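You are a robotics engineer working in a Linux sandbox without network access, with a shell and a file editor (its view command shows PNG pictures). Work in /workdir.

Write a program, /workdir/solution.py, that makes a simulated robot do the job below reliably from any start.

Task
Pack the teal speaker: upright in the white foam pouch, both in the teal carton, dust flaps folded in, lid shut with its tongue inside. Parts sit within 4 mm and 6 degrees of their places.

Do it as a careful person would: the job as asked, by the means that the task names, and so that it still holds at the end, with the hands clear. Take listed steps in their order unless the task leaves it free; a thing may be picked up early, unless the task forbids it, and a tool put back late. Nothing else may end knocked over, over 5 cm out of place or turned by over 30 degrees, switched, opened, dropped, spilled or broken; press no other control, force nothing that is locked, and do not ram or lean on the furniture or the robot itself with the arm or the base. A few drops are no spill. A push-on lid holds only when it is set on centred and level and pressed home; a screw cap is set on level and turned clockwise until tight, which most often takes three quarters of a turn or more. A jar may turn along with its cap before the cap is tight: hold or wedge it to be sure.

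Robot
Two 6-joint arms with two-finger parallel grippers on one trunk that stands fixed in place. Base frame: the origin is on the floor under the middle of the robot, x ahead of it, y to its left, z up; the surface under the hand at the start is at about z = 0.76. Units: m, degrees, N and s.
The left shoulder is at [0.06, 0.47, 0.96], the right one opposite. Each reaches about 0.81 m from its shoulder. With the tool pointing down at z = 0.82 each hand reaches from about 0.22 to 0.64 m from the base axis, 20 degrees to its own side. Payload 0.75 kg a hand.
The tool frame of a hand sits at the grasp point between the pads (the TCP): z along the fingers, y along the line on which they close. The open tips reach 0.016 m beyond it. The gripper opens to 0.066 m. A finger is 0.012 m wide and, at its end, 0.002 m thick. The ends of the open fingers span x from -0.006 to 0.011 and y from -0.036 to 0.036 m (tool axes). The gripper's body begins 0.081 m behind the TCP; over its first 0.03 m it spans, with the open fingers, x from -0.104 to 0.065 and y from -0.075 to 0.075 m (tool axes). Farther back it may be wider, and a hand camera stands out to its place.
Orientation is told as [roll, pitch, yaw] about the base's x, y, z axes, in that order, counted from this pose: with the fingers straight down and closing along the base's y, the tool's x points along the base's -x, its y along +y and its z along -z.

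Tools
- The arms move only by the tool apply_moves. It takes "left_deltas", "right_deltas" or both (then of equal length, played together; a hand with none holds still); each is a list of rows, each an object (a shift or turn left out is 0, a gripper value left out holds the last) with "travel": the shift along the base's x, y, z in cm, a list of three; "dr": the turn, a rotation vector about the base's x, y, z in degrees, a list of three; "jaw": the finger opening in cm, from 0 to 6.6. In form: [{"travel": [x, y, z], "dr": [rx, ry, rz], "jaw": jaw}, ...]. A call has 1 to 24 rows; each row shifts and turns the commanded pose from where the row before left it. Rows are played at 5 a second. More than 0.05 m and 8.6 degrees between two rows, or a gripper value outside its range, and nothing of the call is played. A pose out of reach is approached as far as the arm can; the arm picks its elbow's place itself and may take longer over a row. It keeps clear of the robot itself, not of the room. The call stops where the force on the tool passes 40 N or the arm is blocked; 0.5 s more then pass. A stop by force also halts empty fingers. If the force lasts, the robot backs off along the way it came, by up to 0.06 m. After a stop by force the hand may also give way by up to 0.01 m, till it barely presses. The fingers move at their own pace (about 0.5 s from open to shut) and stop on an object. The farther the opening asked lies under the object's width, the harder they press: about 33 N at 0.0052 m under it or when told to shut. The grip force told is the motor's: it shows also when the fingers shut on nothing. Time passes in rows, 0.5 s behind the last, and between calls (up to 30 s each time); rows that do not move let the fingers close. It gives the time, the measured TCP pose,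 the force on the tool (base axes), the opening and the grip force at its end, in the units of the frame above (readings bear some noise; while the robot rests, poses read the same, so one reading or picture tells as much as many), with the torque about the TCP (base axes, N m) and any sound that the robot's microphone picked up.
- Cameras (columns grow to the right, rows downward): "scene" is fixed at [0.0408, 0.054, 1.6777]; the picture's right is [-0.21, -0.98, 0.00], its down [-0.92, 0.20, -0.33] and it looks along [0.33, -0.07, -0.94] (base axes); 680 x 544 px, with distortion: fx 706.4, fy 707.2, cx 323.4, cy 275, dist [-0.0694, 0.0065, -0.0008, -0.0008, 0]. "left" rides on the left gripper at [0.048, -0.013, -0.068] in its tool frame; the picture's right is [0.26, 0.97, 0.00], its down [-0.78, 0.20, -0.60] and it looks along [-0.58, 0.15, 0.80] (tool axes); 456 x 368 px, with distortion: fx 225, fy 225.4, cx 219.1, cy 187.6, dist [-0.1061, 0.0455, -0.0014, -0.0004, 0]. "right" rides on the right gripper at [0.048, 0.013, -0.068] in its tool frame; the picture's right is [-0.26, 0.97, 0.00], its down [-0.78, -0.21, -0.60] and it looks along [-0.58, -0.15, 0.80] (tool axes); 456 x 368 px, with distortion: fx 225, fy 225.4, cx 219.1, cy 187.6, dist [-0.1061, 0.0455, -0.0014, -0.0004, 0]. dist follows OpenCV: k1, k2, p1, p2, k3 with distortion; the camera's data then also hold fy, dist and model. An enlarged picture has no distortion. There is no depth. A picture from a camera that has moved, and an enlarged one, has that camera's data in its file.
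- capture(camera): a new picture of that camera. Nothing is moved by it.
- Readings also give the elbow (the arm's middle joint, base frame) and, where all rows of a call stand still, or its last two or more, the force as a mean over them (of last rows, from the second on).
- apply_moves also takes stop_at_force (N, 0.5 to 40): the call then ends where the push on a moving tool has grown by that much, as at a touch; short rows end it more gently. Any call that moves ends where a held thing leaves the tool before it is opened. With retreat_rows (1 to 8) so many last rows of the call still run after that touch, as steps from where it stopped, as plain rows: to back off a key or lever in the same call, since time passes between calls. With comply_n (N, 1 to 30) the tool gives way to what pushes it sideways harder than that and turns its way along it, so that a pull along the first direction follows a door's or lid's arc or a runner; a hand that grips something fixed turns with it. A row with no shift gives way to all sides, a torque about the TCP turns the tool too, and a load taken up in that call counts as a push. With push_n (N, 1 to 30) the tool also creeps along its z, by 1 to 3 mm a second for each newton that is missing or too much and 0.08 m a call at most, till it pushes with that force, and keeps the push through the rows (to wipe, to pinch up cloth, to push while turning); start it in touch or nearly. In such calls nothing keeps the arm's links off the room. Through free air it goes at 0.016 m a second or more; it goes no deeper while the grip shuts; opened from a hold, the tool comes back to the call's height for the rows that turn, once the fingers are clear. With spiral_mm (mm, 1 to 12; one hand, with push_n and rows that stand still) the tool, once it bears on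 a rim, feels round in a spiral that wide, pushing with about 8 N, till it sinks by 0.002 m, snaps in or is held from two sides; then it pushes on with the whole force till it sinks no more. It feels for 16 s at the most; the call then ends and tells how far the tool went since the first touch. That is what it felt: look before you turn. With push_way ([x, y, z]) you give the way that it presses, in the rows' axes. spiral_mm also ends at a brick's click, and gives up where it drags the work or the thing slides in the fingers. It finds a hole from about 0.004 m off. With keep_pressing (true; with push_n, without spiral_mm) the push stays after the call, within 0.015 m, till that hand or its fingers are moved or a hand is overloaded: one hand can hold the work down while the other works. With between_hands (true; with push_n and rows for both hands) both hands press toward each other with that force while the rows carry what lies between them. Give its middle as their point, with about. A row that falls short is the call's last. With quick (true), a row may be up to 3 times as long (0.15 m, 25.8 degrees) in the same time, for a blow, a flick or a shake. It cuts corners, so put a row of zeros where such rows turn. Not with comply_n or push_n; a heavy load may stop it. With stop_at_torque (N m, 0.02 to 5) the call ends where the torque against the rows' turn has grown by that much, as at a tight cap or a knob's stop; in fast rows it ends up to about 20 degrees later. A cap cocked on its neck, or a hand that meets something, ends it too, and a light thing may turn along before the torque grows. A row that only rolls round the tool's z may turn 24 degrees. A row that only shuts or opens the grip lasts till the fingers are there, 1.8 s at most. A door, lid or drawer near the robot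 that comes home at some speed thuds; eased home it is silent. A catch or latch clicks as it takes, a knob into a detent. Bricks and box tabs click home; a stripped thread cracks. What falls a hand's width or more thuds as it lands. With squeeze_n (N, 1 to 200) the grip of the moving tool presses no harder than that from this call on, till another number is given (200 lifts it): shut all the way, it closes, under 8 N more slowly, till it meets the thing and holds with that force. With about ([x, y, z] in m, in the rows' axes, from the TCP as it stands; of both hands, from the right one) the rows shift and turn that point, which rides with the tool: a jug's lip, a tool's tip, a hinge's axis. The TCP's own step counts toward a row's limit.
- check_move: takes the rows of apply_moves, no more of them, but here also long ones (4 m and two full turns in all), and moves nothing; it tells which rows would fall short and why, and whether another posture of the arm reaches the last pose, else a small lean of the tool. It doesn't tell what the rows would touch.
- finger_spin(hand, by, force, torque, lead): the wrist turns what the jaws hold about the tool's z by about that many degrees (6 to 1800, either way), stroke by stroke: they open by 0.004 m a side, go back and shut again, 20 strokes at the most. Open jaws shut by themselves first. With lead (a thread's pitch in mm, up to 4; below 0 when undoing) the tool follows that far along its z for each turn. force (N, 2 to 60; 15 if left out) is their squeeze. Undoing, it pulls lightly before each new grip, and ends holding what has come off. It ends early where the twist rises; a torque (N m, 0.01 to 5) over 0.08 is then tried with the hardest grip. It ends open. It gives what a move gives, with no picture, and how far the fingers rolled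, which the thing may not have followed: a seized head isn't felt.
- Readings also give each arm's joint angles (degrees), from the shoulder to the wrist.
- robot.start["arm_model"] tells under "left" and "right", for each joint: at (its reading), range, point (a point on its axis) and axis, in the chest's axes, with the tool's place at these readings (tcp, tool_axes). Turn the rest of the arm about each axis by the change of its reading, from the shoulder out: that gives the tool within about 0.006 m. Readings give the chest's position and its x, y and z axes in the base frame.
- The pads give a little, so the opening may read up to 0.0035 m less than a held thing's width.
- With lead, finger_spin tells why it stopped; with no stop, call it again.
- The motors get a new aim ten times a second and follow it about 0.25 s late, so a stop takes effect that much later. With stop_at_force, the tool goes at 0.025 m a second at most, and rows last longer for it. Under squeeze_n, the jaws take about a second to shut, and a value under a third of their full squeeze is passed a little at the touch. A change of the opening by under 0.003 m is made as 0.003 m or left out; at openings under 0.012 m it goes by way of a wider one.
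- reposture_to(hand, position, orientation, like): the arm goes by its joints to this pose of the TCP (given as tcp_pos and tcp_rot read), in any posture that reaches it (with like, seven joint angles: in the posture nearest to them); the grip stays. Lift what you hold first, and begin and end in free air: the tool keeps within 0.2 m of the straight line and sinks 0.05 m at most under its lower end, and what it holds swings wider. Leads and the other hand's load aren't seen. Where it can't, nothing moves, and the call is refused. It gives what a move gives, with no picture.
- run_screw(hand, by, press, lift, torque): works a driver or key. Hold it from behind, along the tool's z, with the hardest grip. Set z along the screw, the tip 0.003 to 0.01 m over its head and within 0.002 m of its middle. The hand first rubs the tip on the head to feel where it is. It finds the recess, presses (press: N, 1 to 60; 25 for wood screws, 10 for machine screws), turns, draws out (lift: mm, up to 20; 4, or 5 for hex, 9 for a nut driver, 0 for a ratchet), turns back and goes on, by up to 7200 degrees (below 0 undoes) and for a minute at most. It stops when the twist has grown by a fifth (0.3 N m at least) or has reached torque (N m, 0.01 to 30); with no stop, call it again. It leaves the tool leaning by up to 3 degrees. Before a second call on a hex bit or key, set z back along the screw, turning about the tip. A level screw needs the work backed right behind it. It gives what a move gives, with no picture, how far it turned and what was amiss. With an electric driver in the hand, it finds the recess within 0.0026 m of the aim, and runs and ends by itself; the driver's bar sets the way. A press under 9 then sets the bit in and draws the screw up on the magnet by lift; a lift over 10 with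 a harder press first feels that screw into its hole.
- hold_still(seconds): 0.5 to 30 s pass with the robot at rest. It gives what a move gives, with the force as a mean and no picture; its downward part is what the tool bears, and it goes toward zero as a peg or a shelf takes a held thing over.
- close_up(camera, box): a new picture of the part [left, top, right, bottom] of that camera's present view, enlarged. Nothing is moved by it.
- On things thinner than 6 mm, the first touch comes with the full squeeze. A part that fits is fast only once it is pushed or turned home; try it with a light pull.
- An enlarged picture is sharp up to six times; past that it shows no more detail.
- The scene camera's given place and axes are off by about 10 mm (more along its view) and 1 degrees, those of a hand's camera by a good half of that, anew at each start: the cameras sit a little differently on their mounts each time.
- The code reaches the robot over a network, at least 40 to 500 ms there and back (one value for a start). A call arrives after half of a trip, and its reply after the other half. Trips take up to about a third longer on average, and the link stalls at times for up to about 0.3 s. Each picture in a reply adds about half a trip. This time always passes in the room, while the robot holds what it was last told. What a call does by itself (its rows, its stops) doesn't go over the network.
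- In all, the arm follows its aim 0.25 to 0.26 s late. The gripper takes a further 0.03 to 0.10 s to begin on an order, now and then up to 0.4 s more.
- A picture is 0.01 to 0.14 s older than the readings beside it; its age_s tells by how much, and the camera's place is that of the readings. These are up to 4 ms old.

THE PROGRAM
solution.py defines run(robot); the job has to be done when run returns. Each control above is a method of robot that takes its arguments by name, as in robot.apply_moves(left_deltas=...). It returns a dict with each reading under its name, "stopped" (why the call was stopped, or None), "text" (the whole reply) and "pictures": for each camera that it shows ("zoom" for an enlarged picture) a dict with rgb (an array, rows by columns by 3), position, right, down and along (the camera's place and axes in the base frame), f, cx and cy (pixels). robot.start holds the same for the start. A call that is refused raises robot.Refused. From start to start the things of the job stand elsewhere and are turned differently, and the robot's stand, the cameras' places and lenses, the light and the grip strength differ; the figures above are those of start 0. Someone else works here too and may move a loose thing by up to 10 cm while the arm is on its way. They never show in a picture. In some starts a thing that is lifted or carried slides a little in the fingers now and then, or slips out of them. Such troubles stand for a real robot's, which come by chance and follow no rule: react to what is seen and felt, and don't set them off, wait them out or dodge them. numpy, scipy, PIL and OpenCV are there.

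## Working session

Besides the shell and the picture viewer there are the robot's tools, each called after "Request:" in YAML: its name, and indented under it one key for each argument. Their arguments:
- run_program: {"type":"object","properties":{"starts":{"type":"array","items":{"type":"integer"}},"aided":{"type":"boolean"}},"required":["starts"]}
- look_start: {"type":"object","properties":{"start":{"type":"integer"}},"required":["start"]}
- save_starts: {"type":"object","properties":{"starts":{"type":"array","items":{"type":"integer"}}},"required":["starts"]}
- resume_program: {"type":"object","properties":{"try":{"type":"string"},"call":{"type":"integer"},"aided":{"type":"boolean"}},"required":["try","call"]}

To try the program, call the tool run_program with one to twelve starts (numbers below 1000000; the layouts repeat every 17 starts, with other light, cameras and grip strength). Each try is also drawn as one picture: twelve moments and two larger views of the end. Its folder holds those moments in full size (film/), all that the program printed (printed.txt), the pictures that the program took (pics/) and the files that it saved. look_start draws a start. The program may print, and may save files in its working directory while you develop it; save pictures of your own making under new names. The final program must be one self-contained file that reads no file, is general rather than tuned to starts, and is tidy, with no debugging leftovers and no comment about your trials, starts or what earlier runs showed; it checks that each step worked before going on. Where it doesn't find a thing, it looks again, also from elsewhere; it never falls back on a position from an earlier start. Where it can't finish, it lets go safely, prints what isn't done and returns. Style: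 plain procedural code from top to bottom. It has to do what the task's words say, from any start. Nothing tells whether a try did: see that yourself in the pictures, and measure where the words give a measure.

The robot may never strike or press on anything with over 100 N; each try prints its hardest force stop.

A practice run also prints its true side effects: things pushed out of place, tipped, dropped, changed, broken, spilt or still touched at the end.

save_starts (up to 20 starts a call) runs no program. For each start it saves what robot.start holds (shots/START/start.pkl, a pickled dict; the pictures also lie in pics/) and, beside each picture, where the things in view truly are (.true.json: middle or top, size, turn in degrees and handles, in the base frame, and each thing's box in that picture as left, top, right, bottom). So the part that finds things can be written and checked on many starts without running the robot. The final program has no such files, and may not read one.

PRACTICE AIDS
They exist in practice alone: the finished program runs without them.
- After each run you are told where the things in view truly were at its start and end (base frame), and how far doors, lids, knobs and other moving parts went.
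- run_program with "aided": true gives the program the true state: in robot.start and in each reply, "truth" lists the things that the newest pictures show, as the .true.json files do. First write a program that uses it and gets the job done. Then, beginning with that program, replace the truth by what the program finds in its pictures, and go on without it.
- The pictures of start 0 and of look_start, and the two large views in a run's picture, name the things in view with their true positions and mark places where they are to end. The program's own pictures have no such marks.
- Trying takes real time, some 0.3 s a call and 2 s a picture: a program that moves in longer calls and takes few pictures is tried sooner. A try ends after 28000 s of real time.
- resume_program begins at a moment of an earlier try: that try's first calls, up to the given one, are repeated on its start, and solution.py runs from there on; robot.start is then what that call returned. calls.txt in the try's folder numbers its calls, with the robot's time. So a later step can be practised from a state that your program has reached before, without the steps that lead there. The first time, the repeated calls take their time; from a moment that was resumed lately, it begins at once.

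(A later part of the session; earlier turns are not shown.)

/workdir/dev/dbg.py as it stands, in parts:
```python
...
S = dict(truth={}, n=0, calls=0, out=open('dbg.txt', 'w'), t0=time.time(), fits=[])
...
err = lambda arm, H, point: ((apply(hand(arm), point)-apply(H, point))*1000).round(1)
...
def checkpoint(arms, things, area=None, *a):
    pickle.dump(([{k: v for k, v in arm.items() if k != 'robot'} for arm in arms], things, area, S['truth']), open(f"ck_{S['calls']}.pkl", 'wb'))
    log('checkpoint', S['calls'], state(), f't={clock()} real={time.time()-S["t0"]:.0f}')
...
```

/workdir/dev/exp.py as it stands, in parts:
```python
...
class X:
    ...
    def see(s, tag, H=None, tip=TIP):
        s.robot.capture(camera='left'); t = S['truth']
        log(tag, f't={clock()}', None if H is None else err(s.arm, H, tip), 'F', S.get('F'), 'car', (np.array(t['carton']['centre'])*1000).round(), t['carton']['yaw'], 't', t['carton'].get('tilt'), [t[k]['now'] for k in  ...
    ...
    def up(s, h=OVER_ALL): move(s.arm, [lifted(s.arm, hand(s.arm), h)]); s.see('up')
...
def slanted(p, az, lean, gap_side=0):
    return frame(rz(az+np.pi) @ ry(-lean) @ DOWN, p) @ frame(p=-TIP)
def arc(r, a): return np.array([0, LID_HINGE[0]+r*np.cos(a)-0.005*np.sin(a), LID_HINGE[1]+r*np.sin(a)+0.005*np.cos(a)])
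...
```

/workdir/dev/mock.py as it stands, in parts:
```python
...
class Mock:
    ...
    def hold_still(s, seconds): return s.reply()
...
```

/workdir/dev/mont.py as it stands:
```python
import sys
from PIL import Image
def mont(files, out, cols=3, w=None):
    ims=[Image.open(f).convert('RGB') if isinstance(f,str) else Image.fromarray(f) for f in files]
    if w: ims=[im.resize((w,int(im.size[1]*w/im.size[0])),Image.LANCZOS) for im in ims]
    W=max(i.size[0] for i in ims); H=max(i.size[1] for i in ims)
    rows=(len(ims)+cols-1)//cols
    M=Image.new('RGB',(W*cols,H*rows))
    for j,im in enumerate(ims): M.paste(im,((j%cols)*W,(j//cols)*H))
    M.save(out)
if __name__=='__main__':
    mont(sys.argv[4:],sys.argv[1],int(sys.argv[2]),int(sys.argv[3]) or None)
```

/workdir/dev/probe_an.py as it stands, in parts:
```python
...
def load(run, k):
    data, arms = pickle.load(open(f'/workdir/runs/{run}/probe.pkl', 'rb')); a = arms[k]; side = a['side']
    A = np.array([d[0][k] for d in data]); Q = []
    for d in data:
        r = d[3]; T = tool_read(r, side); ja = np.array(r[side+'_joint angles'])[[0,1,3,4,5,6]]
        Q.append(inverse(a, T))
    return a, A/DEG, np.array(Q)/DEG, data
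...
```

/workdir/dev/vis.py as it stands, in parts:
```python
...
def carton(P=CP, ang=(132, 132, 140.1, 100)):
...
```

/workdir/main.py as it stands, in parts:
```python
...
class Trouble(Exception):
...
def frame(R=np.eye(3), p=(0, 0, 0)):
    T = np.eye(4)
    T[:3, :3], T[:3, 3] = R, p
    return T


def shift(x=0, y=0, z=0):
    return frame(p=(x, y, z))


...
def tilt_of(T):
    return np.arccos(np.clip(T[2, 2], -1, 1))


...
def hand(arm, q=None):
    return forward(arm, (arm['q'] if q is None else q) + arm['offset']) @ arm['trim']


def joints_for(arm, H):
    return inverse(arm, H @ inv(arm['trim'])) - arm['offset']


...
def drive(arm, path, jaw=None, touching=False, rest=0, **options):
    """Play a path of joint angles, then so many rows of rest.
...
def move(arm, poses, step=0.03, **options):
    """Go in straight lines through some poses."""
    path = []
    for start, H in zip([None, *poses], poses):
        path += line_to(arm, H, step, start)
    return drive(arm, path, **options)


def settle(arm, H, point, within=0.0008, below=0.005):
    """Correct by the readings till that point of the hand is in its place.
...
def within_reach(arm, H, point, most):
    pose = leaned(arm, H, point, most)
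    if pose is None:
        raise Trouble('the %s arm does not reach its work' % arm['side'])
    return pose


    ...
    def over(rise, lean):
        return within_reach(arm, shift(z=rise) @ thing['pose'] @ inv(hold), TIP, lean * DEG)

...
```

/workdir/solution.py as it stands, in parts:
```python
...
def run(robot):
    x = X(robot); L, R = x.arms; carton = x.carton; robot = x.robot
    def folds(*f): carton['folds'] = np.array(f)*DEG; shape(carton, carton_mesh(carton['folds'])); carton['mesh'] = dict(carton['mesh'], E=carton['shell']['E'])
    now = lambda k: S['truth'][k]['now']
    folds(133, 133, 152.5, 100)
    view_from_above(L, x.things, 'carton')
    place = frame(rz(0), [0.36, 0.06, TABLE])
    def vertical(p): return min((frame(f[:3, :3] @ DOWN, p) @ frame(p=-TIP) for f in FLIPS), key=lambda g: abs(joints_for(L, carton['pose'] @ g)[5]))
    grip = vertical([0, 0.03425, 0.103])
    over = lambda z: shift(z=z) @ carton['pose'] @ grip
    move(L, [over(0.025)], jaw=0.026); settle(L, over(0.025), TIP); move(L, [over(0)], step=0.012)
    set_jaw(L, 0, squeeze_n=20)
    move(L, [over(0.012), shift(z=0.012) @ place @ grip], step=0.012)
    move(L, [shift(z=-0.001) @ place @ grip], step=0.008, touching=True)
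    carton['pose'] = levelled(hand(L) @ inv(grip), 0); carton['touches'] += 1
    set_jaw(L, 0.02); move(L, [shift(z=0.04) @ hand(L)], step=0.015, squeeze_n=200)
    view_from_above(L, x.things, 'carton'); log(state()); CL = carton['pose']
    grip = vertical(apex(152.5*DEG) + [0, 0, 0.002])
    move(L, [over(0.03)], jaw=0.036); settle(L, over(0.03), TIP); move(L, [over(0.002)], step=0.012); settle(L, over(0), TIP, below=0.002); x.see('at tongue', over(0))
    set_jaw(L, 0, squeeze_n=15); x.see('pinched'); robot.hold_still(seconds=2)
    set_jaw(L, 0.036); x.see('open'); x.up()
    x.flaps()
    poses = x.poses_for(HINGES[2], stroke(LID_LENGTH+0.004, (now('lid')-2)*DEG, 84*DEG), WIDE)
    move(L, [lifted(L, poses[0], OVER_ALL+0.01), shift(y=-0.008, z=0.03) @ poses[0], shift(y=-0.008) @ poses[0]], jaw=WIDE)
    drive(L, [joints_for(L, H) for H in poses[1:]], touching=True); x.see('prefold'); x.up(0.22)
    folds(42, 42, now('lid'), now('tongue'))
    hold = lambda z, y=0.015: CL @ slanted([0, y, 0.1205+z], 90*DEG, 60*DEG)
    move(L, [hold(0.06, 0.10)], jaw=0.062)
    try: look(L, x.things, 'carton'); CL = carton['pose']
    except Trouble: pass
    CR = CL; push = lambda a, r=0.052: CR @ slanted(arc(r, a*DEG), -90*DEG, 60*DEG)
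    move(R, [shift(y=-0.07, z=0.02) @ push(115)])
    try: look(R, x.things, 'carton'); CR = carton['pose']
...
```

Request:
resume_program:
  try: "012_start5"
  call: 156
  aided: true

```text
start 5: the program ran to its end; ended at 463 s after 99 calls; force stops 0; side effects: none; picture: runs/019_start5/film.png
truly, at the start (base frame, m): teal carton middle [0.398, 0.143, 0.819], turned 32.0 degrees; white foam pouch middle [0.481, -0.149, 0.805], turned -92.0 degrees; teal speaker middle [0.348, -0.042, 0.808], turned 95.0 degrees; left teal dust flap middle [0.456, 0.177, 0.889], turned to 132.0 degrees (shut 0.0, open 90.0); right teal dust flap middle [0.342, 0.106, 0.889], turned to 132.0 degrees (shut 0.0, open 90.0); tongue of the teal carton middle [0.44, 0.076, 0.926], turned to 100.0 degrees (shut 90.0, open 0.0); teal carton lid middle [0.429, 0.093, 0.899], turned to 140.1 degrees (shut 0.0, open 90.0); power key middle [0.612, -0.064, 0.846], slid to -0.0 (shut 0.0, open 0.002); volume knob middle [0.613, -0.037, 0.85], turned to 60.0 degrees (shut 0.0, open 120.0); volume knob middle [0.615, -0.157, 0.85], turned to 60.0 degrees (shut 0.0, open 120.0); volume knob middle [0.604, 0.083, 0.85], turned to 60.0 degrees (shut 0.0, open 120.0); carrying strap middle [0.605, -0.106, 0.809], turned to -0.0 degrees (shut 0.0, open 180.0); power key middle [0.617, -0.184, 0.846], slid to -0.0 (shut 0.0, open 0.002); portable speaker middle [0.61, -0.061, 0.802], turned -96.0 degrees; right dust flap middle [0.671, 0.268, 0.894], turned to 90.0 degrees (shut 0.0, open 90.0); power key middle [0.607, 0.056, 0.846], slid to -0.0 (shut 0.0, open 0.002)
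truly, at the end (base frame, m): teal carton middle [0.376, 0.102, 0.819], turned -1.0 degrees; white foam pouch middle [0.373, 0.102, 0.809], turned -4.0 degrees; teal speaker middle [0.372, 0.102, 0.816], turned -5.0 degrees; right teal dust flap middle [0.332, 0.102, 0.889], turned to 45.0 degrees (shut 0.0, open 90.0); left teal dust flap middle [0.417, 0.099, 0.886], turned to 32.8 degrees (shut 0.0, open 90.0); teal carton lid middle [0.374, 0.037, 0.888], turned to 162.2 degrees (shut 0.0, open 90.0); tongue of the teal carton middle [0.374, 0.009, 0.905], turned to 107.1 degrees (shut 90.0, open 0.0); volume knob middle [0.604, 0.083, 0.85], turned to 60.0 degrees (shut 0.0, open 120.0); power key middle [0.607, 0.056, 0.846], slid to -0.0 (shut 0.0, open 0.002); portable speaker middle [0.605, 0.059, 0.802], turned -86.0 degrees; carrying strap middle [0.608, 0.014, 0.809], turned to -0.0 degrees (shut 0.0, open 180.0); left dust flap middle [0.673, 0.156, 0.894], turned to 90.0 degrees (shut 0.0, open 90.0); volume knob middle [0.613, -0.037, 0.85], turned to 60.0 degrees (shut 0.0, open 120.0); power key middle [0.612, -0.064, 0.846], slid to -0.0 (shut 0.0, open 0.002); speaker carton middle [0.671, 0.212, 0.819], turned 91.0 degrees; right dust flap middle [0.671, 0.268, 0.894], turned to 90.0 degrees (shut 0.0, open 90.0)
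truly, parts that move: left teal dust flap turns from 0 (shut) to 90 (open) degrees: 132 at the start, -0 to 169.1 on the way, 32.8 at the end; right teal dust flap turns from 0 (shut) to 90 (open) degrees: 132 at the start, -0 to 133.1 on the way, 45 at the end; tongue of the teal carton turns from 90 (shut) to 0 (open) degrees: 100 at the start, 79.4 to 110 on the way, 107.1 at the end; teal carton lid turns from 0 (shut) to 90 (open) degrees: 140.1 at the start, 140.1 to 170 on the way, 162.2 at the end; power key slides from 0 (shut) to 2 (open) mm: -0 at the start, -0 to -0 on the way, -0 at the end; volume knob turns from 0 (shut) to 120 (open) degrees: 60 at the start, 60 to 60 on the way, 60 at the end; volume knob turns from 0 (shut) to 120 (open) degrees: 60 at the start, 60 to 60 on the way, 60 at the end; volume knob turns from 0 (shut) to 120 (open) degrees: 60 at the start, 60 to 60 on the way, 60 at the end
```

```bash
cd /workdir; cut -c1-190 runs/019_start5/dbg.txt | head -48; cd runs/019_start5; ls pics | grep png | head -20
```

```text
[158] look l carton fit 0 q0.97 change [-1.   0.   1.6  0.1] tilt [-0.1  1. ] vs truth [-11.5  -4.4   0.2]
[161]   settle [-1.8  1.9 -0.6] [-1.1  0.9 -1.2] [ 0.1 -0.  -0.9] turn [ 0.7 -0.2  0.1]
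[163]   jaw 0 {'squeeze_n': 20} 0.0006 22.6
[166]   jaw 0.02 {} 0.0196 0.0
[169] look l carton fit 1 q0.97 change [-0.6 -0.1 -4.1 -0.5] tilt [0.2 0.8] vs truth [-11.8  -4.    0.2]
[169] car [373, 64, 819] 0.0 t0 f+ 133.2 f- 133.0 lid 152.7 pou [370, 65, 809] -2.0 t0 spe [369, 65, 816] -4.0 t0 tongue 100.4
[176]   settle [-9.5 16.3 -9.3] [-11.9  19.4 -33.8] [-13.5  19.8 -38.9] [-12.4  20.6 -39.8] [-12.7  21.1 -40.2] [-12.8  21.2 -40.2] [-12.9  21.2 -40.1] turn [-3.9  2.5 -0.1]
[183]   settle [-10.6  14.7 -26.5] [ -8.9  14.4 -26.2] [ -7.7  15.1 -26.4] [ -8.1  14.8 -26.9] [ -8.8  13.5 -25.9] [ -9.1  14.9 -25.2] [ -9.1  14.1 -26.3] turn [-3.   1.8  0. ]
[184] at tongue t=335.3 [ -9.1  14.1 -26.3] F None car [372.  77. 819.] -2.0 t 1 [133.2, 133.1, 170.0, 110.0]
[185]   ! apply_moves None heard: thud
[185]   jaw 0 {'squeeze_n': 15} 0.0006 18.7
[186] pinched t=338.5 None F None car [372.  83. 820.] -2.0 t 1 [133.2, 133.1, 170.0, 79.5]
[188]   ! apply_moves None heard: thud
[188]   jaw 0.036 {} 0.0356 0.0
[189] open t=343.5 None F None car [371.  85. 819.] -1.0 t 0 [133.3, 133.1, 170.0, 94.2]
[191] up t=345.9 None F None car [371.  85. 819.] -2.0 t 0 [133.3, 133.1, 162.3, 94.4]
[194]   settle [-0.   3.7 -6.6] [-2.  -0.4 -1.9] [-0.8  0.1  0.5] turn [0.  0.6 0.5]
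[195]   ! apply_moves None heard: thud
[197]   settle [-2.1  1.3 -0.5] [ 0.6 -0.4 -0.7] turn [-0.7 -0.7  0.3]
[198]   ! apply_moves None heard: thud
[200] up t=371.1 None F None car [372.  85. 819.] -1.0 t 0 [39.4, 42.7, 152.1, 95.0]
[203] prefold t=381.7 None F None car [372.  85. 819.] -1.0 t 0 [39.5, 42.8, 162.4, 95.1]
[205] up t=384.0 None F None car [372.  85. 819.] -1.0 t 0 [39.5, 42.8, 162.4, 95.1]
[209] look l carton fit 3 q0.72 change [-1.3 24.5 -1.3  0.4] tilt [-0.3  0.2] vs truth [-11.8  -0.5  -1.2]
[212] FAIL look the carton is not where it was seen before fit 5 0.5290858725761773
[214]   settle [-0.2  1.9 -3. ] [-0.3  1.1 -2.2] turn [ 0.7  0.  -0.5]
[215]   ! apply_moves None heard: thud, thud
[216] hold t=404.9 [-0.6 -0.3  1.5] F None car [372.  85. 819.] -1.0 t 0 [-0.0, 0.0, 162.3, 95.2]
[219]   settle [-2.3 -0.3 -3.6] [ 1.1  0.  -2.7] [ 0.  0. -3.] turn [ 0.4  0.3 -0.8]
[221] push 48 [-2.4  1.  -3.6] t=414.4 None F [-5.0, -8.3, 2.2] car [372.  85. 819.] -1.0 t 0 [-0.0, -0.0, 161.8, 95.6]
[223] released t=417.6 None F [-5.0, -8.3, 2.2] car [372.  85. 819.] -1.0 t 0 [31.6, 34.7, 161.7, 95.7]
[225] push 20 [-0.  -0.8 -1.7] t=420.7 None F [-5.0, -9.6, 3.6] car [373.  93. 819.] -1.0 t 0 [31.8, 34.9, 170.0, 110.0]
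[225] checkpoint 225 car [373, 93, 819] -1.0 t0 f+ 31.8 f- 34.9 lid 170.0 pou [370, 94, 809] -3.0 t0 spe [369, 93, 816] -5.0 t0 tongue 110.0 t=420.7 real=448
[231]   settle [-0.6  0.6 -3. ] [1.1 0.1 1.5] [ 0.1 -0.2  2.1] [-2.4  0.4 -3. ] [ 1.5 -1.2  2.1] [ 0.3 -0.3  0.3] turn [-0.1  0.1 -0. ]
[232] before t=429.7 [ 0.3 -0.3  0.3] F [-5.0, -9.6, 3.6] car [373.  95. 819.] -1.0 t 0 [32.1, 35.3, 170.0, 110.0]
[234] tuck 40.0 t=431.6 [-0.3  2.1 -1.8] F [-5.0, -9.6, 3.6] car [373.  95. 819.] -1.0 t 0 [32.2, 35.4, 169.6, 110.0]
[236] push 17 [ 1.3 -0.7 -0.2] t=433.4 None F [-5.4, -10.2, 5.1] car [373.  94. 819.] -1.0 t 0 [32.2, 35.5, 170.0, 110.0]
[238] push 14 [ 1.9 -1.   2.4] t=435.1 None F [-5.7, -11.1, 8.8] car [374.  94. 819.] -1.0 t 0 [32.3, 35.6, 170.0, 110.0]
[240] push 11 [ 1.8 -1.5  4.5] t=436.8 None F [-8.7, -14.2, 8.6] car [374.  94. 819.] -1.0 t 0 [32.3, 35.6, 170.0, 110.0]
[242] push 8 [ 2.7 -1.3  6.9] t=438.6 None F [-8.2, -15.4, 11.4] car [374.  95. 819.] -1.0 t 0 [32.4, 35.7, 170.0, 110.0]
[244] push 5 [ 3.  -1.1  9.6] t=440.3 None F [-8.0, -17.5, 13.5] car [375.  95. 819.] -1.0 t 0 [32.4, 35.8, 170.0, 110.0]
[246] push 2 [ 5.  -0.4 13.6] t=441.9 None F [-1.9, -10.4, 14.2] car [376.  96. 819.] -1.0 t 0 [32.5, 35.8, 170.0, 110.0]
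[248] away t=444.2 None F [-1.9, -10.4, 14.2] car [377. 103. 819.] -1.0 t 0 [32.6, 40.6, 162.2, 107.4]
[250] push -3 [-1.6 -0.2 -1.6] t=446.1 None F [0.1, -1.2, 2.9] car [375. 102. 820.] -1.0 t 1 [32.7, 31.6, 165.4, 107.3]
[253] end t=450.4 None F [0.1, -1.2, 2.9] car [376. 102. 819.] -1.0 t 0 [32.8, 45.0, 162.2, 107.1]
[255] later t=461.9 None F [0.1, -1.2, 2.9] car [376. 102. 819.] -1.0 t 0 [32.8, 45.0, 162.2, 107.1]
[255] checkpoint 255 car [376, 102, 819] -1.0 t0 f+ 32.8 f- 45.0 lid 162.2 pou [373, 102, 809] -4.0 t0 spe [372, 102, 816] -5.0 t0 tongue 107.1 t=461.9 real=641
190_zoom.png
192_zoom.png
204_zoom.png
220_left.png
222_left.png
226_left.png
228_left.png
238_left.png
241_left.png
244_left.png
247_zoom.png
248_zoom.png
250_zoom.png
251_zoom.png
256_left.png
261_left.png
263_left.png
265_left.png
273_left.png
275_left.png
```

```bash
cd /workdir; python3 - <<'E'
s=open('solution.py').read()
s=s.replace("[0.36, 0.06, TABLE]","[0.35, 0.10, TABLE]")
s=s.replace("over = lambda z: shift(z=z) @ carton['pose'] @ grip","over = lambda z: within_reach(L, shift(z=z) @ carton['pose'] @ grip, TIP, 25*DEG)")
s=s.replace("x.see('at tongue', over(0))","x.see('at tongue', over(0)); log(tilt_of(hand(L) @ frame(DOWN))/DEG)")
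s=s.replace("x.see('pinched'); robot.hold_still(seconds=2)","x.see('pinched'); robot.hold_still(seconds=4); x.see('held')")
s=s.replace("x.see('open'); x.up()","x.see('open'); x.up(); assert now('tongue') < 88")
s=s.replace("x.up(0.22)","x.up(0.22); assert now('lid') < 110")
open('solution.py','w').write(s)
E
cd runs/019_start5; python3 /workdir/dev/mont.py /tmp/m.png 3 500 fit_003.jpg fit_004.jpg fit_005.jpg
```

```text
(no output)
```

View /tmp/m.png

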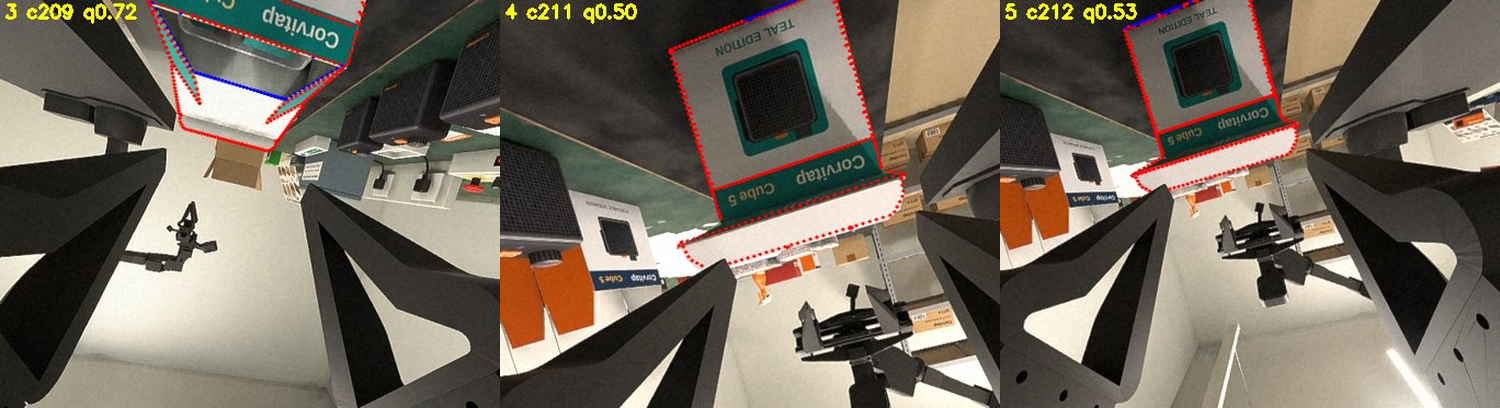

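Request:
resume_program:
  try: "012_start5"
  call: 156
  aided: true

```text
start 5: the program ran to its end; ended at 472 s after 112 calls; force stops 0; side effects: none; picture: runs/020_start5/film.png
truly, at the start (base frame, m): teal carton middle [0.398, 0.143, 0.819], turned 32.0 degrees; white foam pouch middle [0.481, -0.149, 0.805], turned -92.0 degrees; teal speaker middle [0.348, -0.042, 0.808], turned 95.0 degrees; left teal dust flap middle [0.456, 0.177, 0.889], turned to 132.0 degrees (shut 0.0, open 90.0); right teal dust flap middle [0.342, 0.106, 0.889], turned to 132.0 degrees (shut 0.0, open 90.0); tongue of the teal carton middle [0.44, 0.076, 0.926], turned to 100.0 degrees (shut 90.0, open 0.0); teal carton lid middle [0.429, 0.093, 0.899], turned to 140.1 degrees (shut 0.0, open 90.0); power key middle [0.612, -0.064, 0.846], slid to -0.0 (shut 0.0, open 0.002); volume knob middle [0.613, -0.037, 0.85], turned to 60.0 degrees (shut 0.0, open 120.0); volume knob middle [0.615, -0.157, 0.85], turned to 60.0 degrees (shut 0.0, open 120.0); volume knob middle [0.604, 0.083, 0.85], turned to 60.0 degrees (shut 0.0, open 120.0); carrying strap middle [0.605, -0.106, 0.809], turned to -0.0 degrees (shut 0.0, open 180.0); power key middle [0.617, -0.184, 0.846], slid to -0.0 (shut 0.0, open 0.002); portable speaker middle [0.61, -0.061, 0.802], turned -96.0 degrees; right dust flap middle [0.671, 0.268, 0.894], turned to 90.0 degrees (shut 0.0, open 90.0); power key middle [0.607, 0.056, 0.846], slid to -0.0 (shut 0.0, open 0.002)
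truly, at the end (base frame, m): teal carton middle [0.368, 0.098, 0.819], turned 2.0 degrees; tongue of the teal carton middle [0.367, 0.133, 0.904], turned to 18.7 degrees (shut 90.0, open 0.0); teal carton lid middle [0.369, 0.094, 0.891], turned to 22.5 degrees (shut 0.0, open 90.0); right teal dust flap middle [0.33, 0.095, 0.878], turned to 3.9 degrees (shut 0.0, open 90.0); left teal dust flap middle [0.407, 0.097, 0.878], turned to 3.9 degrees (shut 0.0, open 90.0); volume knob middle [0.604, 0.083, 0.85], turned to 60.0 degrees (shut 0.0, open 120.0); power key middle [0.607, 0.056, 0.846], slid to -0.0 (shut 0.0, open 0.002); portable speaker middle [0.605, 0.059, 0.802], turned -86.0 degrees; carrying strap middle [0.608, 0.014, 0.809], turned to -0.0 degrees (shut 0.0, open 180.0); left dust flap middle [0.673, 0.156, 0.894], turned to 90.0 degrees (shut 0.0, open 90.0); volume knob middle [0.613, -0.037, 0.85], turned to 60.0 degrees (shut 0.0, open 120.0); right dust flap middle [0.671, 0.268, 0.894], turned to 90.0 degrees (shut 0.0, open 90.0); speaker carton middle [0.671, 0.212, 0.819], turned 91.0 degrees; power key middle [0.612, -0.064, 0.846], slid to -0.0 (shut 0.0, open 0.002); portable speaker middle [0.61, -0.061, 0.802], turned -96.0 degrees; carton lid middle [0.705, 0.213, 0.911], turned to 90.0 degrees (shut 0.0, open 90.0)
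truly, parts that move: left teal dust flap turns from 0 (shut) to 90 (open) degrees: 132 at the start, -0 to 133.2 on the way, 3.9 at the end; right teal dust flap turns from 0 (shut) to 90 (open) degrees: 132 at the start, -0 to 133.1 on the way, 3.9 at the end; tongue of the teal carton turns from 90 (shut) to 0 (open) degrees: 100 at the start, 0.4 to 100.4 on the way, 18.7 at the end; teal carton lid turns from 0 (shut) to 90 (open) degrees: 140.1 at the start, 0 to 156 on the way, 22.5 at the end; power key slides from 0 (shut) to 2 (open) mm: -0 at the start, -0 to -0 on the way, -0 at the end; volume knob turns from 0 (shut) to 120 (open) degrees: 60 at the start, 60 to 60 on the way, 60 at the end; volume knob turns from 0 (shut) to 120 (open) degrees: 60 at the start, 60 to 60 on the way, 60 at the end; volume knob turns from 0 (shut) to 120 (open) degrees: 60 at the start, 60 to 60 on the way, 60 at the end
```

```bash
cd /workdir; cut -c1-190 runs/020_start5/dbg.txt
```

```text
[158] look l carton fit 0 q0.97 change [-1.1 -0.   1.5  0.1] tilt [-0.1  1. ] vs truth [-11.6  -4.5   0.1]
[160]   settle [-1.8  2.  -0.7] [-0.2 -0.2 -1.8] turn [0.4 0.1 0.3]
[162]   jaw 0 {'squeeze_n': 20} 0.0006 23.3
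[165]   jaw 0.02 {} 0.0204 0.1
[168] look l carton fit 1 q0.98 change [0.4 0.6 0.  0.1] tilt [0.1 0.8] vs truth [-11.4  -3.9  -0.1]
[168] car [362, 104, 819] 1.0 t0 f+ 133.2 f- 133.0 lid 152.2 pou [360, 104, 809] -2.0 t0 spe [358, 105, 816] -3.0 t0 tongue 100.4
[170]   settle [-2.1  1.9 -2.6] [-0.1  0.2 -2.4] turn [-0.  -0.5 -0.1]
[172]   settle [1.5 0.3 2.1] [-0.3  0.3 -1.1] turn [-0.2  0.1  0.1]
[173] at tongue t=319.7 [-0.3  0.3 -1.1] F None car [362. 104. 819.] 1.0 t 0 [133.2, 133.0, 152.2, 100.4]
[173] 0.2249365590864088
[174]   ! apply_moves None heard: thud
[174]   jaw 0 {'squeeze_n': 15} 0.0008 12.1
[175] pinched t=322.6 None F None car [362. 105. 819.] 0.0 t 0 [133.2, 133.0, 154.3, 63.8]
[177] held t=328.1 None F None car [362. 105. 819.] 0.0 t 0 [133.2, 133.1, 153.9, 63.4]
[178]   jaw 0.036 {} 0.0358 0.1
[179] open t=330.2 None F None car [362. 105. 819.] 0.0 t 0 [133.2, 133.1, 153.9, 80.0]
[181] up t=332.6 None F None car [362. 105. 819.] 0.0 t 0 [133.2, 133.1, 153.9, 80.0]
[187]   settle [0.2 0.1 1.2] [-1.3 -2.4  0.3] [-0.8  0.6  1.4] [-0.8 -0.   1.8] [ 2.5 -1.4  2.2] [ 0.2  1.4 -2. ] turn [ 0.3  0.2 -0.2]
[188]   ! apply_moves None heard: thud
[190]   settle [ 0.8 -0.3  2.1] [-0.  -0.9  1.1] turn [-0.2 -0.4 -0. ]
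[191]   ! apply_moves None heard: thud
[193] up t=361.1 None F None car [362. 105. 819.] 0.0 t 0 [42.7, 42.3, 154.1, 80.5]
[196] prefold t=371.8 None F None car [362. 106. 819.] 1.0 t 0 [43.0, 42.6, 85.9, 81.1]
[198] up t=374.1 None F None car [362. 106. 819.] 1.0 t 0 [43.1, 42.7, 105.4, 81.2]
[202] FAIL look the carton is not where it was seen before fit 3 0.6331360946745562
[204] look r carton fit 4 q0.69 change [9.2 2.4 0.2 2.4] tilt [ 0.  -1.7] vs truth [-2.2 -3.5  0.1]
[206]   settle [-3.4 -0.2 -5.5] [0.4 0.6 0.4] turn [-0.2  0.1  0.4]
[207]   ! apply_moves None heard: thud
[208] hold t=394.8 [-0.3  1.7 -0. ] F None car [362. 106. 819.] 1.0 t 0 [-0.0, 1.6, 105.7, 81.2]
[209]   settle [-0.7 -1.3 -3.1] turn [-0.2  0.3  0.2]
[211] push 48 [ 0.9  1.1 -1.4] t=401.6 None F [-5.9, -8.4, 0.4] car [362. 106. 819.] 1.0 t 0 [-0.0, 1.4, 51.8, 81.6]
[213] released t=404.8 None F [-5.9, -8.4, 0.4] car [362. 106. 819.] 1.0 t 0 [10.2, 10.2, 51.4, 81.8]
[215] push 20 [ 0.4  0.8 -2.1] t=408.1 None F [-4.4, -6.6, 1.7] car [362. 106. 819.] 1.0 t 0 [3.3, 3.3, 18.5, 81.9]
[215] checkpoint 215 car [362, 106, 819] 1.0 t0 f+ 3.3 f- 3.3 lid 18.5 pou [359, 106, 809] -1.0 t0 spe [358, 106, 816] -2.0 t0 tongue 81.9 t=408.1 real=430
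[220]   settle [-2.2 -0.4 -1.9] [ 1.6  0.2 -1.2] [-1.2 -0.3  2.8] [-0.5 -0.6 -1.6] [ 0.3 -0.1  1.5] turn [-0.   0.1  0.3]
[221] before t=415.8 [ 0.3 -0.1  1.5] F [-4.4, -6.6, 1.7] car [362. 106. 819.] 1.0 t 0 [3.3, 3.3, 18.5, 82.2]
[223] tuck 40.0 t=417.7 [-0.7  0.8 -2.9] F [-4.4, -6.6, 1.7] car [362. 106. 819.] 1.0 t 0 [3.3, 3.3, 18.5, 82.3]
[225] tuck 38.5 t=419.6 [ 0.4  0.8 -2.2] F [-4.4, -6.6, 1.7] car [362. 107. 819.] 1.0 t 0 [3.4, 3.4, 19.3, 85.0]
[227] tuck 37.0 t=421.6 [ 0.6  2.2 -1.8] F [-4.4, -6.6, 1.7] car [363. 107. 819.] 0.0 t 0 [3.5, 3.5, 19.7, 86.2]
[229] tuck 35.5 t=423.4 [ 0.6  3.3 -1.9] F [-4.4, -6.6, 1.7] car [363. 107. 819.] 0.0 t 0 [3.5, 3.5, 20.1, 88.3]
[231] tuck 34.0 t=425.3 [ 0.9  3.9 -2.1] F [-4.4, -6.6, 1.7] car [363. 107. 819.] 0.0 t 0 [3.5, 3.5, 20.1, 89.6]
[233] tuck 32.5 t=427.2 [ 1.2  4.7 -2.1] F [-4.4, -6.6, 1.7] car [363. 106. 819.] 0.0 t 0 [3.5, 3.5, 20.1, 89.8]
[235] tuck 31.0 t=429.0 [ 2.1  5.4 -2. ] F [-4.4, -6.6, 1.7] car [364. 105. 819.] 1.0 t 0 [3.5, 3.5, 20.1, 89.8]
[237] tuck 29.5 t=430.9 [ 2.6  6.  -2.2] F [-4.4, -6.6, 1.7] car [365. 105. 819.] 1.0 t 0 [3.5, 3.5, 20.1, 89.7]
[239] tuck 28.0 t=432.8 [ 3.   6.8 -2.2] F [-4.4, -6.6, 1.7] car [365. 104. 819.] 1.0 t 0 [3.5, 3.5, 20.1, 89.8]
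[241] tuck 26.5 t=434.7 [ 3.7  7.  -2.2] F [-4.4, -6.6, 1.7] car [366. 103. 819.] 1.0 t 0 [3.5, 3.5, 20.0, 90.0]
[243] tuck 25.0 t=436.5 [ 4.4  7.5 -2.2] F [-4.4, -6.6, 1.7] car [367. 102. 819.] 1.0 t 0 [3.5, 3.5, 20.0, 90.0]
[245] tuck 23.5 t=438.4 [ 5.2  8.1 -2.1] F [-4.4, -6.6, 1.7] car [367. 101. 819.] 1.0 t 0 [3.5, 3.5, 20.0, 90.1]
[247] tuck 22.0 t=440.3 [ 5.8  8.8 -1.9] F [-4.4, -6.6, 1.7] car [368. 100. 819.] 1.0 t 0 [3.5, 3.5, 20.0, 90.0]
[249] push 17 [ 6.4 -0.2  4.1] t=442.0 None F [6.0, 5.5, 0.2] car [368.  99. 819.] 1.0 t 0 [3.5, 3.5, 20.0, 89.7]
[251] push 14 [ 6.7 -0.9  6.5] t=443.6 None F [2.6, -3.0, 8.5] car [369.  99. 819.] 1.0 t 0 [3.5, 3.5, 19.9, 89.8]
[253] push 11 [ 6.9 -1.7  8.9] t=445.3 None F [-4.2, -9.1, 9.0] car [369.  99. 819.] 1.0 t 0 [3.5, 3.5, 19.8, 89.8]
[255] push 8 [ 8.1 -0.3 12.6] t=447.3 None F [-4.2, -11.9, 8.5] car [369.  99. 819.] 1.0 t 0 [3.5, 3.5, 19.8, 90.0]
[257] push 5 [ 8.2 -0.6 15.1] t=449.0 None F [1.0, -3.9, 11.2] car [369.  99. 819.] 1.0 t 0 [3.5, 3.5, 19.8, 90.1]
[259] push 2 [ 8.5 -0.6 16.6] t=450.7 None F [-4.6, -9.3, 12.5] car [369.  99. 819.] 1.0 t 0 [3.3, 3.3, 18.3, 87.7]
[260]   ! apply_moves None heard: thud, thud, thud
[261] away t=453.2 None F [-4.6, -9.3, 12.5] car [368.  98. 819.] 2.0 t 0 [0.6, 0.6, -0.0, 0.5]
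[263] push -3 [-0.4  1.4  3.8] t=455.1 None F [-0.1, -1.2, 5.4] car [368.  98. 819.] 2.0 t 0 [0.6, 0.6, -0.0, 0.5]
[266] end t=459.5 None F [-0.1, -1.2, 5.4] car [368.  98. 819.] 2.0 t 0 [3.9, 3.9, 22.5, 18.7]
[268] later t=470.9 None F [-0.1, -1.2, 5.4] car [368.  98. 819.] 2.0 t 0 [3.9, 3.9, 22.5, 18.7]
[268] checkpoint 268 car [368, 98, 819] 2.0 t0 f+ 3.9 f- 3.9 lid 22.5 pou [366, 97, 809] 0.0 t0 spe [364, 97, 816] -2.0 t0 tongue 18.7 t=470.9 real=745
```

```bash
cd /workdir
cat > solution.py <<'E'
import sys; sys.path.insert(0, '/workdir/dev')
from exp import *
def run(robot):
    x = X(robot, '020_start5', 215); L, R = x.arms; robot = x.robot
    CL, CR = pickle.load(open('/workdir/runs/020_start5/poses.pkl', 'rb'))
    now = lambda k: S['truth'][k]['now']
    push = lambda a, r=0.052: CR @ slanted(arc(r, a*DEG), -90*DEG, 60*DEG)
    def go(a, b):
        r = drive(R, [joints_for(R, push(u)) for u in np.linspace(a, b, int(abs(a-b)/4)+2)[1:]], touching=True); S['F'] = r['right_force']
        x.see(f'push {b} {err(R, push(b), TIP)}')
    tuck = lambda y, z: CL @ slanted([0, y+0.005+0.0025, z-0.0043], 90*DEG, 60*DEG)
    z = 0.131
    move(L, [tuck(0.044, z)], step=0.01); settle(L, tuck(0.044, z), TIP, below=0.003, within=0.0015); x.see('before', tuck(0.044, z))
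    for y in np.arange(0.035, 0.024, -0.0012):
        drive(L, [joints_for(L, tuck(y, z))], touching=True, rest=1); x.see(f'tuck {y*1000:.1f}', tuck(y, z))
        if now('tongue') > 99: break
    at = 20
    while now('lid') > 11.5 and at > 8:
        z = max(z-0.0025, 0.126); y += 0.0005
        drive(L, [joints_for(L, tuck(y, z))], touching=True)
        go(at, at-2.5); at -= 2.5
    move(L, [tuck(0.06, z)], step=0.01); x.see('away')
    go(at, 4); go(4, -3); robot.hold_still(seconds=1)
    move(R, [shift(z=0.06) @ hand(R)]); x.see('end')
    for _ in range(3): robot.hold_still(seconds=10); x.see('later')
    checkpoint(x.arms, x.things)
E
```

```text
(no output)
```

Request:
resume_program:
  try: "020_start5"
  call: 215
  aided: true

```text
start 5: the program ran to its end; ended at 474 s after 35 calls; force stops 0; side effects: none; picture: runs/021_start5/film.png
truly, at the start (base frame, m): teal carton middle [0.398, 0.143, 0.819], turned 32.0 degrees; white foam pouch middle [0.481, -0.149, 0.805], turned -92.0 degrees; teal speaker middle [0.348, -0.042, 0.808], turned 95.0 degrees; left teal dust flap middle [0.456, 0.177, 0.889], turned to 132.0 degrees (shut 0.0, open 90.0); right teal dust flap middle [0.342, 0.106, 0.889], turned to 132.0 degrees (shut 0.0, open 90.0); tongue of the teal carton middle [0.44, 0.076, 0.926], turned to 100.0 degrees (shut 90.0, open 0.0); teal carton lid middle [0.429, 0.093, 0.899], turned to 140.1 degrees (shut 0.0, open 90.0); power key middle [0.612, -0.064, 0.846], slid to -0.0 (shut 0.0, open 0.002); volume knob middle [0.613, -0.037, 0.85], turned to 60.0 degrees (shut 0.0, open 120.0); volume knob middle [0.615, -0.157, 0.85], turned to 60.0 degrees (shut 0.0, open 120.0); volume knob middle [0.604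, 0.083, 0.85], turned to 60.0 degrees (shut 0.0, open 120.0); carrying strap middle [0.605, -0.106, 0.809], turned to -0.0 degrees (shut 0.0, open 180.0); power key middle [0.617, -0.184, 0.846], slid to -0.0 (shut 0.0, open 0.002); portable speaker middle [0.61, -0.061, 0.802], turned -96.0 degrees; right dust flap middle [0.671, 0.268, 0.894], turned to 90.0 degrees (shut 0.0, open 90.0); power key middle [0.607, 0.056, 0.846], slid to -0.0 (shut 0.0, open 0.002)
truly, at the end (base frame, m): teal carton middle [0.362, 0.106, 0.819], turned 1.0 degrees; tongue of the teal carton middle [0.362, 0.136, 0.897], turned to 92.2 degrees (shut 90.0, open 0.0); teal carton lid middle [0.362, 0.102, 0.891], turned to 22.8 degrees (shut 0.0, open 90.0); left teal dust flap middle [0.401, 0.105, 0.878], turned to 4.0 degrees (shut 0.0, open 90.0); right teal dust flap middle [0.324, 0.104, 0.878], turned to 4.0 degrees (shut 0.0, open 90.0); volume knob middle [0.604, 0.083, 0.85], turned to 60.0 degrees (shut 0.0, open 120.0); power key middle [0.607, 0.056, 0.846], slid to -0.0 (shut 0.0, open 0.002); portable speaker middle [0.605, 0.059, 0.802], turned -86.0 degrees; carrying strap middle [0.608, 0.014, 0.809], turned to -0.0 degrees (shut 0.0, open 180.0); left dust flap middle [0.673, 0.156, 0.894], turned to 90.0 degrees (shut 0.0, open 90.0); volume knob middle [0.613, -0.037, 0.85], turned to 60.0 degrees (shut 0.0, open 120.0); right dust flap middle [0.671, 0.268, 0.894], turned to 90.0 degrees (shut 0.0, open 90.0); speaker carton middle [0.671, 0.212, 0.819], turned 91.0 degrees; power key middle [0.612, -0.064, 0.846], slid to -0.0 (shut 0.0, open 0.002); carton lid middle [0.705, 0.213, 0.911], turned to 90.0 degrees (shut 0.0, open 90.0); portable speaker middle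 [0.61, -0.061, 0.802], turned -96.0 degrees
truly, parts that move: left teal dust flap turns from 0 (shut) to 90 (open) degrees: 132 at the start, -0 to 133.2 on the way, 4 at the end; right teal dust flap turns from 0 (shut) to 90 (open) degrees: 132 at the start, -0 to 133.1 on the way, 4 at the end; tongue of the teal carton turns from 90 (shut) to 0 (open) degrees: 100 at the start, 63.4 to 110 on the way, 92.2 at the end; teal carton lid turns from 0 (shut) to 90 (open) degrees: 140.1 at the start, -0 to 156 on the way, 22.8 at the end; power key slides from 0 (shut) to 2 (open) mm: -0 at the start, -0 to -0 on the way, -0 at the end; volume knob turns from 0 (shut) to 120 (open) degrees: 60 at the start, 60 to 60 on the way, 60 at the end; volume knob turns from 0 (shut) to 120 (open) degrees: 60 at the start, 60 to 60 on the way, 60 at the end; volume knob turns from 0 (shut) to 120 (open) degrees: 60 at the start, 60 to 60 on the way, 60 at the end
```

```bash
cd /workdir; cut -c1-190 runs/021_start5/dbg.txt
```

```text
[217]   settle [-1.9 -0.  -2.5] [ 0.2  0.3 -2.9] turn [-0.3  0.7 -0.2]
[218] before t=411.7 [ 0.2  0.3 -2.9] F None car [362. 106. 819.] 1.0 t 0 [3.3, 3.3, 18.6, 82.0]
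[220] tuck 35.0 t=413.5 [-1.3 -0.3 -0.6] F None car [362. 106. 819.] 1.0 t 0 [3.3, 3.3, 18.6, 82.1]
[222] tuck 33.8 t=415.4 [-0.1 -0.5 -0.1] F None car [362. 106. 819.] 1.0 t 0 [3.3, 3.3, 18.5, 89.5]
[224] tuck 32.6 t=417.3 [-0.6  0.5  0. ] F None car [362. 106. 819.] 1.0 t 0 [3.3, 3.3, 18.5, 91.3]
[226] tuck 31.4 t=419.2 [ 0.4 -0.1 -0.5] F None car [362. 106. 819.] 1.0 t 0 [3.3, 3.3, 18.5, 110.0]
[229] push 17.5 [0.  1.6 0.1] t=422.1 None F [2.7, 3.0, -2.4] car [362. 106. 819.] 1.0 t 0 [3.2, 3.2, 18.2, 98.0]
[232] push 15.0 [0.8 1.8 3.3] t=424.9 None F [4.7, 5.9, -1.9] car [362. 106. 819.] 1.0 t 0 [3.4, 3.4, 19.0, 98.3]
[235] push 12.5 [-0.8  0.1 -5.5] t=427.7 None F [-3.0, -3.9, 2.4] car [362. 106. 819.] 1.0 t 0 [1.5, 1.5, 6.0, 92.5]
[237] away t=430.2 None F [-3.0, -3.9, 2.4] car [362. 106. 819.] 1.0 t 0 [1.4, 1.4, 5.5, 92.3]
[239] push 4 [ 0.1  1.2 -1.7] t=432.2 None F [-3.9, -5.6, 3.1] car [362. 106. 819.] 1.0 t 0 [0.8, 0.8, 1.3, 91.6]
[240]   ! apply_moves None heard: thud
[241] push -3 [-1.7  1.5  3.5] t=434.1 None F [-5.6, -6.0, 6.0] car [362. 106. 819.] 1.0 t 0 [0.6, 0.6, -0.0, 91.5]
[244] end t=438.5 None F [-5.6, -6.0, 6.0] car [362. 106. 819.] 1.0 t 0 [4.0, 4.0, 22.8, 92.2]
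[246] later t=450.0 None F [-5.6, -6.0, 6.0] car [362. 106. 819.] 1.0 t 0 [4.0, 4.0, 22.8, 92.2]
[248] later t=461.5 None F [-5.6, -6.0, 6.0] car [362. 106. 819.] 1.0 t 0 [4.0, 4.0, 22.8, 92.2]
[250] later t=473.0 None F [-5.6, -6.0, 6.0] car [362. 106. 819.] 1.0 t 0 [4.0, 4.0, 22.8, 92.2]
[250] checkpoint 250 car [362, 106, 819] 1.0 t0 f+ 4.0 f- 4.0 lid 22.8 pou [360, 106, 809] -1.0 t0 spe [358, 106, 816] -3.0 t0 tongue 92.2 t=473.0 real=739
```

```bash
cd /workdir
cat > solution.py <<'E'
import sys; sys.path.insert(0, '/workdir/dev')
from exp import *
def run(robot):
    x = X(robot, '017_start5', 223); L, R = x.arms; carton = x.carton; robot = x.robot
    CL, CR = pickle.load(open('/workdir/runs/017_start5/poses.pkl', 'rb'))
    CL = shift(y=-0.0097) @ CL
    move(R, [shift(y=-0.15, z=0.03) @ hand(R)])
    top = lambda a, r=0.05, dx=0, dz=0: CL @ frame(DOWN, arc(r, a*DEG) + [dx, 0, dz]) @ frame(p=-TIP)
    move(L, [shift(z=0.06) @ hand(L), shift(z=0.03) @ top(31), top(45)], jaw=0); settle(L, top(45), TIP, within=0.002)
    def way(poses): r = drive(L, [joints_for(L, H) for H in poses], touching=True); S['F'] = r['left_force']; return r
    def down(r=0.05): way([top(a, r) for a in np.linspace(36, -6, 8)])
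    def free(tag, r=0.05):
        x.see('held'); way([top(0, r, 0, dz) for dz in np.linspace(0.0, 0.06, 6)]); x.see(tag)
    down(); robot.hold_still(seconds=30); free('after 30 s')
    down(); robot.hold_still(seconds=30); robot.hold_still(seconds=30); free('after 60 s')
    for depth in (0.04, 0.075):
        down(); way([top(0, 0.05, 0, -dz) for dz in np.linspace(0.006, depth, 10)]); robot.hold_still(seconds=2)
        way([top(0, 0.05, 0, -depth)]); x.see('deep'); way([top(0, 0.05, 0, -dz) for dz in np.linspace(depth, 0.004, 6)]); free(f'after depth {depth}')
    way([top(40, 0.008, 0, 0.01)]); down(0.008); way([top(0, 0.008, 0, -dz) for dz in np.linspace(0.004, 0.04, 6)]); robot.hold_still(seconds=2); x.see('hinge')
    way([top(0, 0.008, 0, -dz) for dz in np.linspace(0.04, 0.004, 4)]); free('after hinge press', 0.008)
    checkpoint(x.arms, x.things)
E
```

```text
(no output)
```

Request:
resume_program:
  try: "017_start5"
  call: 223
  aided: true

```text
start 5: the program crashed; ended at 541 s after 26 calls; force stops 1, the hardest at 45 N; side effects: gift lid is still touched; picture: runs/022_start5/film.png
truly, at the start (base frame, m): teal carton middle [0.398, 0.143, 0.819], turned 32.0 degrees; white foam pouch middle [0.481, -0.149, 0.805], turned -92.0 degrees; teal speaker middle [0.348, -0.042, 0.808], turned 95.0 degrees; left teal dust flap middle [0.456, 0.177, 0.889], turned to 132.0 degrees (shut 0.0, open 90.0); right teal dust flap middle [0.342, 0.106, 0.889], turned to 132.0 degrees (shut 0.0, open 90.0); tongue of the teal carton middle [0.44, 0.076, 0.926], turned to 100.0 degrees (shut 90.0, open 0.0); teal carton lid middle [0.429, 0.093, 0.899], turned to 140.1 degrees (shut 0.0, open 90.0); power key middle [0.612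, -0.064, 0.846], slid to -0.0 (shut 0.0, open 0.002); volume knob middle [0.613, -0.037, 0.85], turned to 60.0 degrees (shut 0.0, open 120.0); volume knob middle [0.615, -0.157, 0.85], turned to 60.0 degrees (shut 0.0, open 120.0); volume knob middle [0.604, 0.083, 0.85], turned to 60.0 degrees (shut 0.0, open 120.0); carrying strap middle [0.605, -0.106, 0.809], turned to -0.0 degrees (shut 0.0, open 180.0); power key middle [0.617, -0.184, 0.846], slid to -0.0 (shut 0.0, open 0.002); portable speaker middle [0.61, -0.061, 0.802], turned -96.0 degrees; right dust flap middle [0.671, 0.268, 0.894], turned to 90.0 degrees (shut 0.0, open 90.0); power key middle [0.607, 0.056, 0.846], slid to -0.0 (shut 0.0, open 0.002)
truly, at the end (base frame, m): teal carton middle [0.384, 0.054, 0.819], turned 0.0 degrees; teal carton lid middle [0.384, 0.052, 0.878], turned to 0.4 degrees (shut 0.0, open 90.0); tongue of the teal carton middle [0.384, 0.084, 0.871], turned to 100.5 degrees (shut 90.0, open 0.0); right teal dust flap middle [0.345, 0.051, 0.877], turned to 0.7 degrees (shut 0.0, open 90.0); volume knob middle [0.604, 0.083, 0.85], turned to 60.0 degrees (shut 0.0, open 120.0); power key middle [0.607, 0.056, 0.846], slid to -0.0 (shut 0.0, open 0.002); portable speaker middle [0.605, 0.059, 0.802], turned -86.0 degrees; carrying strap middle [0.608, 0.014, 0.809], turned to -0.0 degrees (shut 0.0, open 180.0); volume knob middle [0.613, -0.037, 0.85], turned to 60.0 degrees (shut 0.0, open 120.0); power key middle [0.612, -0.064, 0.846], slid to -0.0 (shut 0.0, open 0.002); portable speaker middle [0.61, -0.061, 0.802], turned -96.0 degrees; volume knob middle [0.615, -0.157, 0.85], turned to 60.0 degrees (shut 0.0, open 120.0); carrying strap middle [0.605, -0.106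, 0.809], turned to -0.0 degrees (shut 0.0, open 180.0); left dust flap middle [0.673, 0.156, 0.894], turned to 90.0 degrees (shut 0.0, open 90.0); power key middle [0.617, -0.184, 0.846], slid to -0.0 (shut 0.0, open 0.002); portable speaker middle [0.615, -0.181, 0.802], turned -87.0 degrees
truly, parts that move: left teal dust flap turns from 0 (shut) to 90 (open) degrees: 132 at the start, 0.6 to 132 on the way, 0.6 at the end; right teal dust flap turns from 0 (shut) to 90 (open) degrees: 132 at the start, 0.6 to 132 on the way, 0.7 at the end; tongue of the teal carton turns from 90 (shut) to 0 (open) degrees: 100 at the start, 100 to 100.5 on the way, 100.5 at the end; teal carton lid turns from 0 (shut) to 90 (open) degrees: 140.1 at the start, -0 to 140.1 on the way, 0.4 at the end; power key slides from 0 (shut) to 2 (open) mm: -0 at the start, -0 to -0 on the way, -0 at the end; volume knob turns from 0 (shut) to 120 (open) degrees: 60 at the start, 60 to 60 on the way, 60 at the end; volume knob turns from 0 (shut) to 120 (open) degrees: 60 at the start, 60 to 60 on the way, 60 at the end; volume knob turns from 0 (shut) to 120 (open) degrees: 60 at the start, 60 to 60 on the way, 60 at the end
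Traceback (most recent call last):
  File "solution.py", line 17, in run
    down(); way([top(0, 0.05, 0, -dz) for dz in np.linspace(0.006, depth, 10)]); robot.hold_still(seconds=2)
            ~~~^^^^^^^^^^^^^^^^^^^^^^^^^^^^^^^^^^^^^^^^^^^^^^^^^^^^^^^^^^^^^^^^
  File "solution.py", line 10, in way
    def way(poses): r = drive(L, [joints_for(L, H) for H in poses], touching=True); S['F'] = r['left_force']; return r
                        ~~~~~^^^^^^^^^^^^^^^^^^^^^^^^^^^^^^^^^^^^^^^^^^^^^^^^^^^^^
  File "/workdir/dev/dbg.py", line 49, in g
    try: r = f(*a, **k)
             ~^^^^^^^^^
  File "/workdir/main.py", line 465, in drive
    raise Trouble('the %s arm was stopped: %s' % (side, reply['stopped']))
main.Trouble: the left arm was stopped: stopped in row 7 (left hand): the force on the tool passed its limit at 45 N (the readings are from after the stop); the commanded pose is now the measured one
```

```bash
cd /workdir; cut -c1-190 runs/022_start5/dbg.txt
```

```text
[227]   settle [-5.3 -4.2 -6.2] [ 1.6 -0.9  0.6] turn [ 0.2 -0.3 -0.1]
[228]   ! apply_moves None heard: thud
[230] held t=449.2 None F [1.8, -1.1, 4.3] car [374.  64. 819.] 1.0 t 0 [0.6, 0.6, -0.0, 100.5]
[232] after 30 s t=451.9 None F [1.6, -1.3, -3.4] car [374.  64. 819.] 1.0 t 0 [0.6, 5.2, 30.2, 100.5]
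[233]   ! apply_moves None heard: thud
[236] held t=516.9 None F [0.3, -0.8, 3.4] car [374.  65. 819.] 0.0 t 0 [0.6, 0.6, -0.0, 100.5]
[238] after 60 s t=519.6 None F [1.3, -0.8, -4.0] car [374.  64. 819.] 0.0 t 0 [0.6, 5.2, 30.2, 100.5]
[239]   ! apply_moves None heard: thud
[243] deep t=529.8 None F [-2.3, 2.2, 38.2] car [379.  59. 819.] 0.0 t 0 [0.6, 0.6, -0.0, 100.5]
[245] held t=532.5 None F [-2.4, 3.1, -2.7] car [379.  58. 819.] 0.0 t 0 [0.6, 1.7, 7.6, 100.5]
[247] after depth 0.04 t=535.3 None F [0.7, -0.3, -4.3] car [379.  58. 819.] 0.0 t 0 [0.6, 5.2, 30.2, 100.5]
[248]   ! apply_moves None heard: thud
[249]   ! apply_moves stopped in row 7 (left hand): the force on the tool passed its limit at 45 N (the readings are from after the stop); the commanded pose is now the measured one stops so
[249] FAIL drive the left arm was stopped: stopped in row 7 (left hand): the force on the tool passed its limit at 45 N (the readings are from after the stop); the commanded pose is now the 
```

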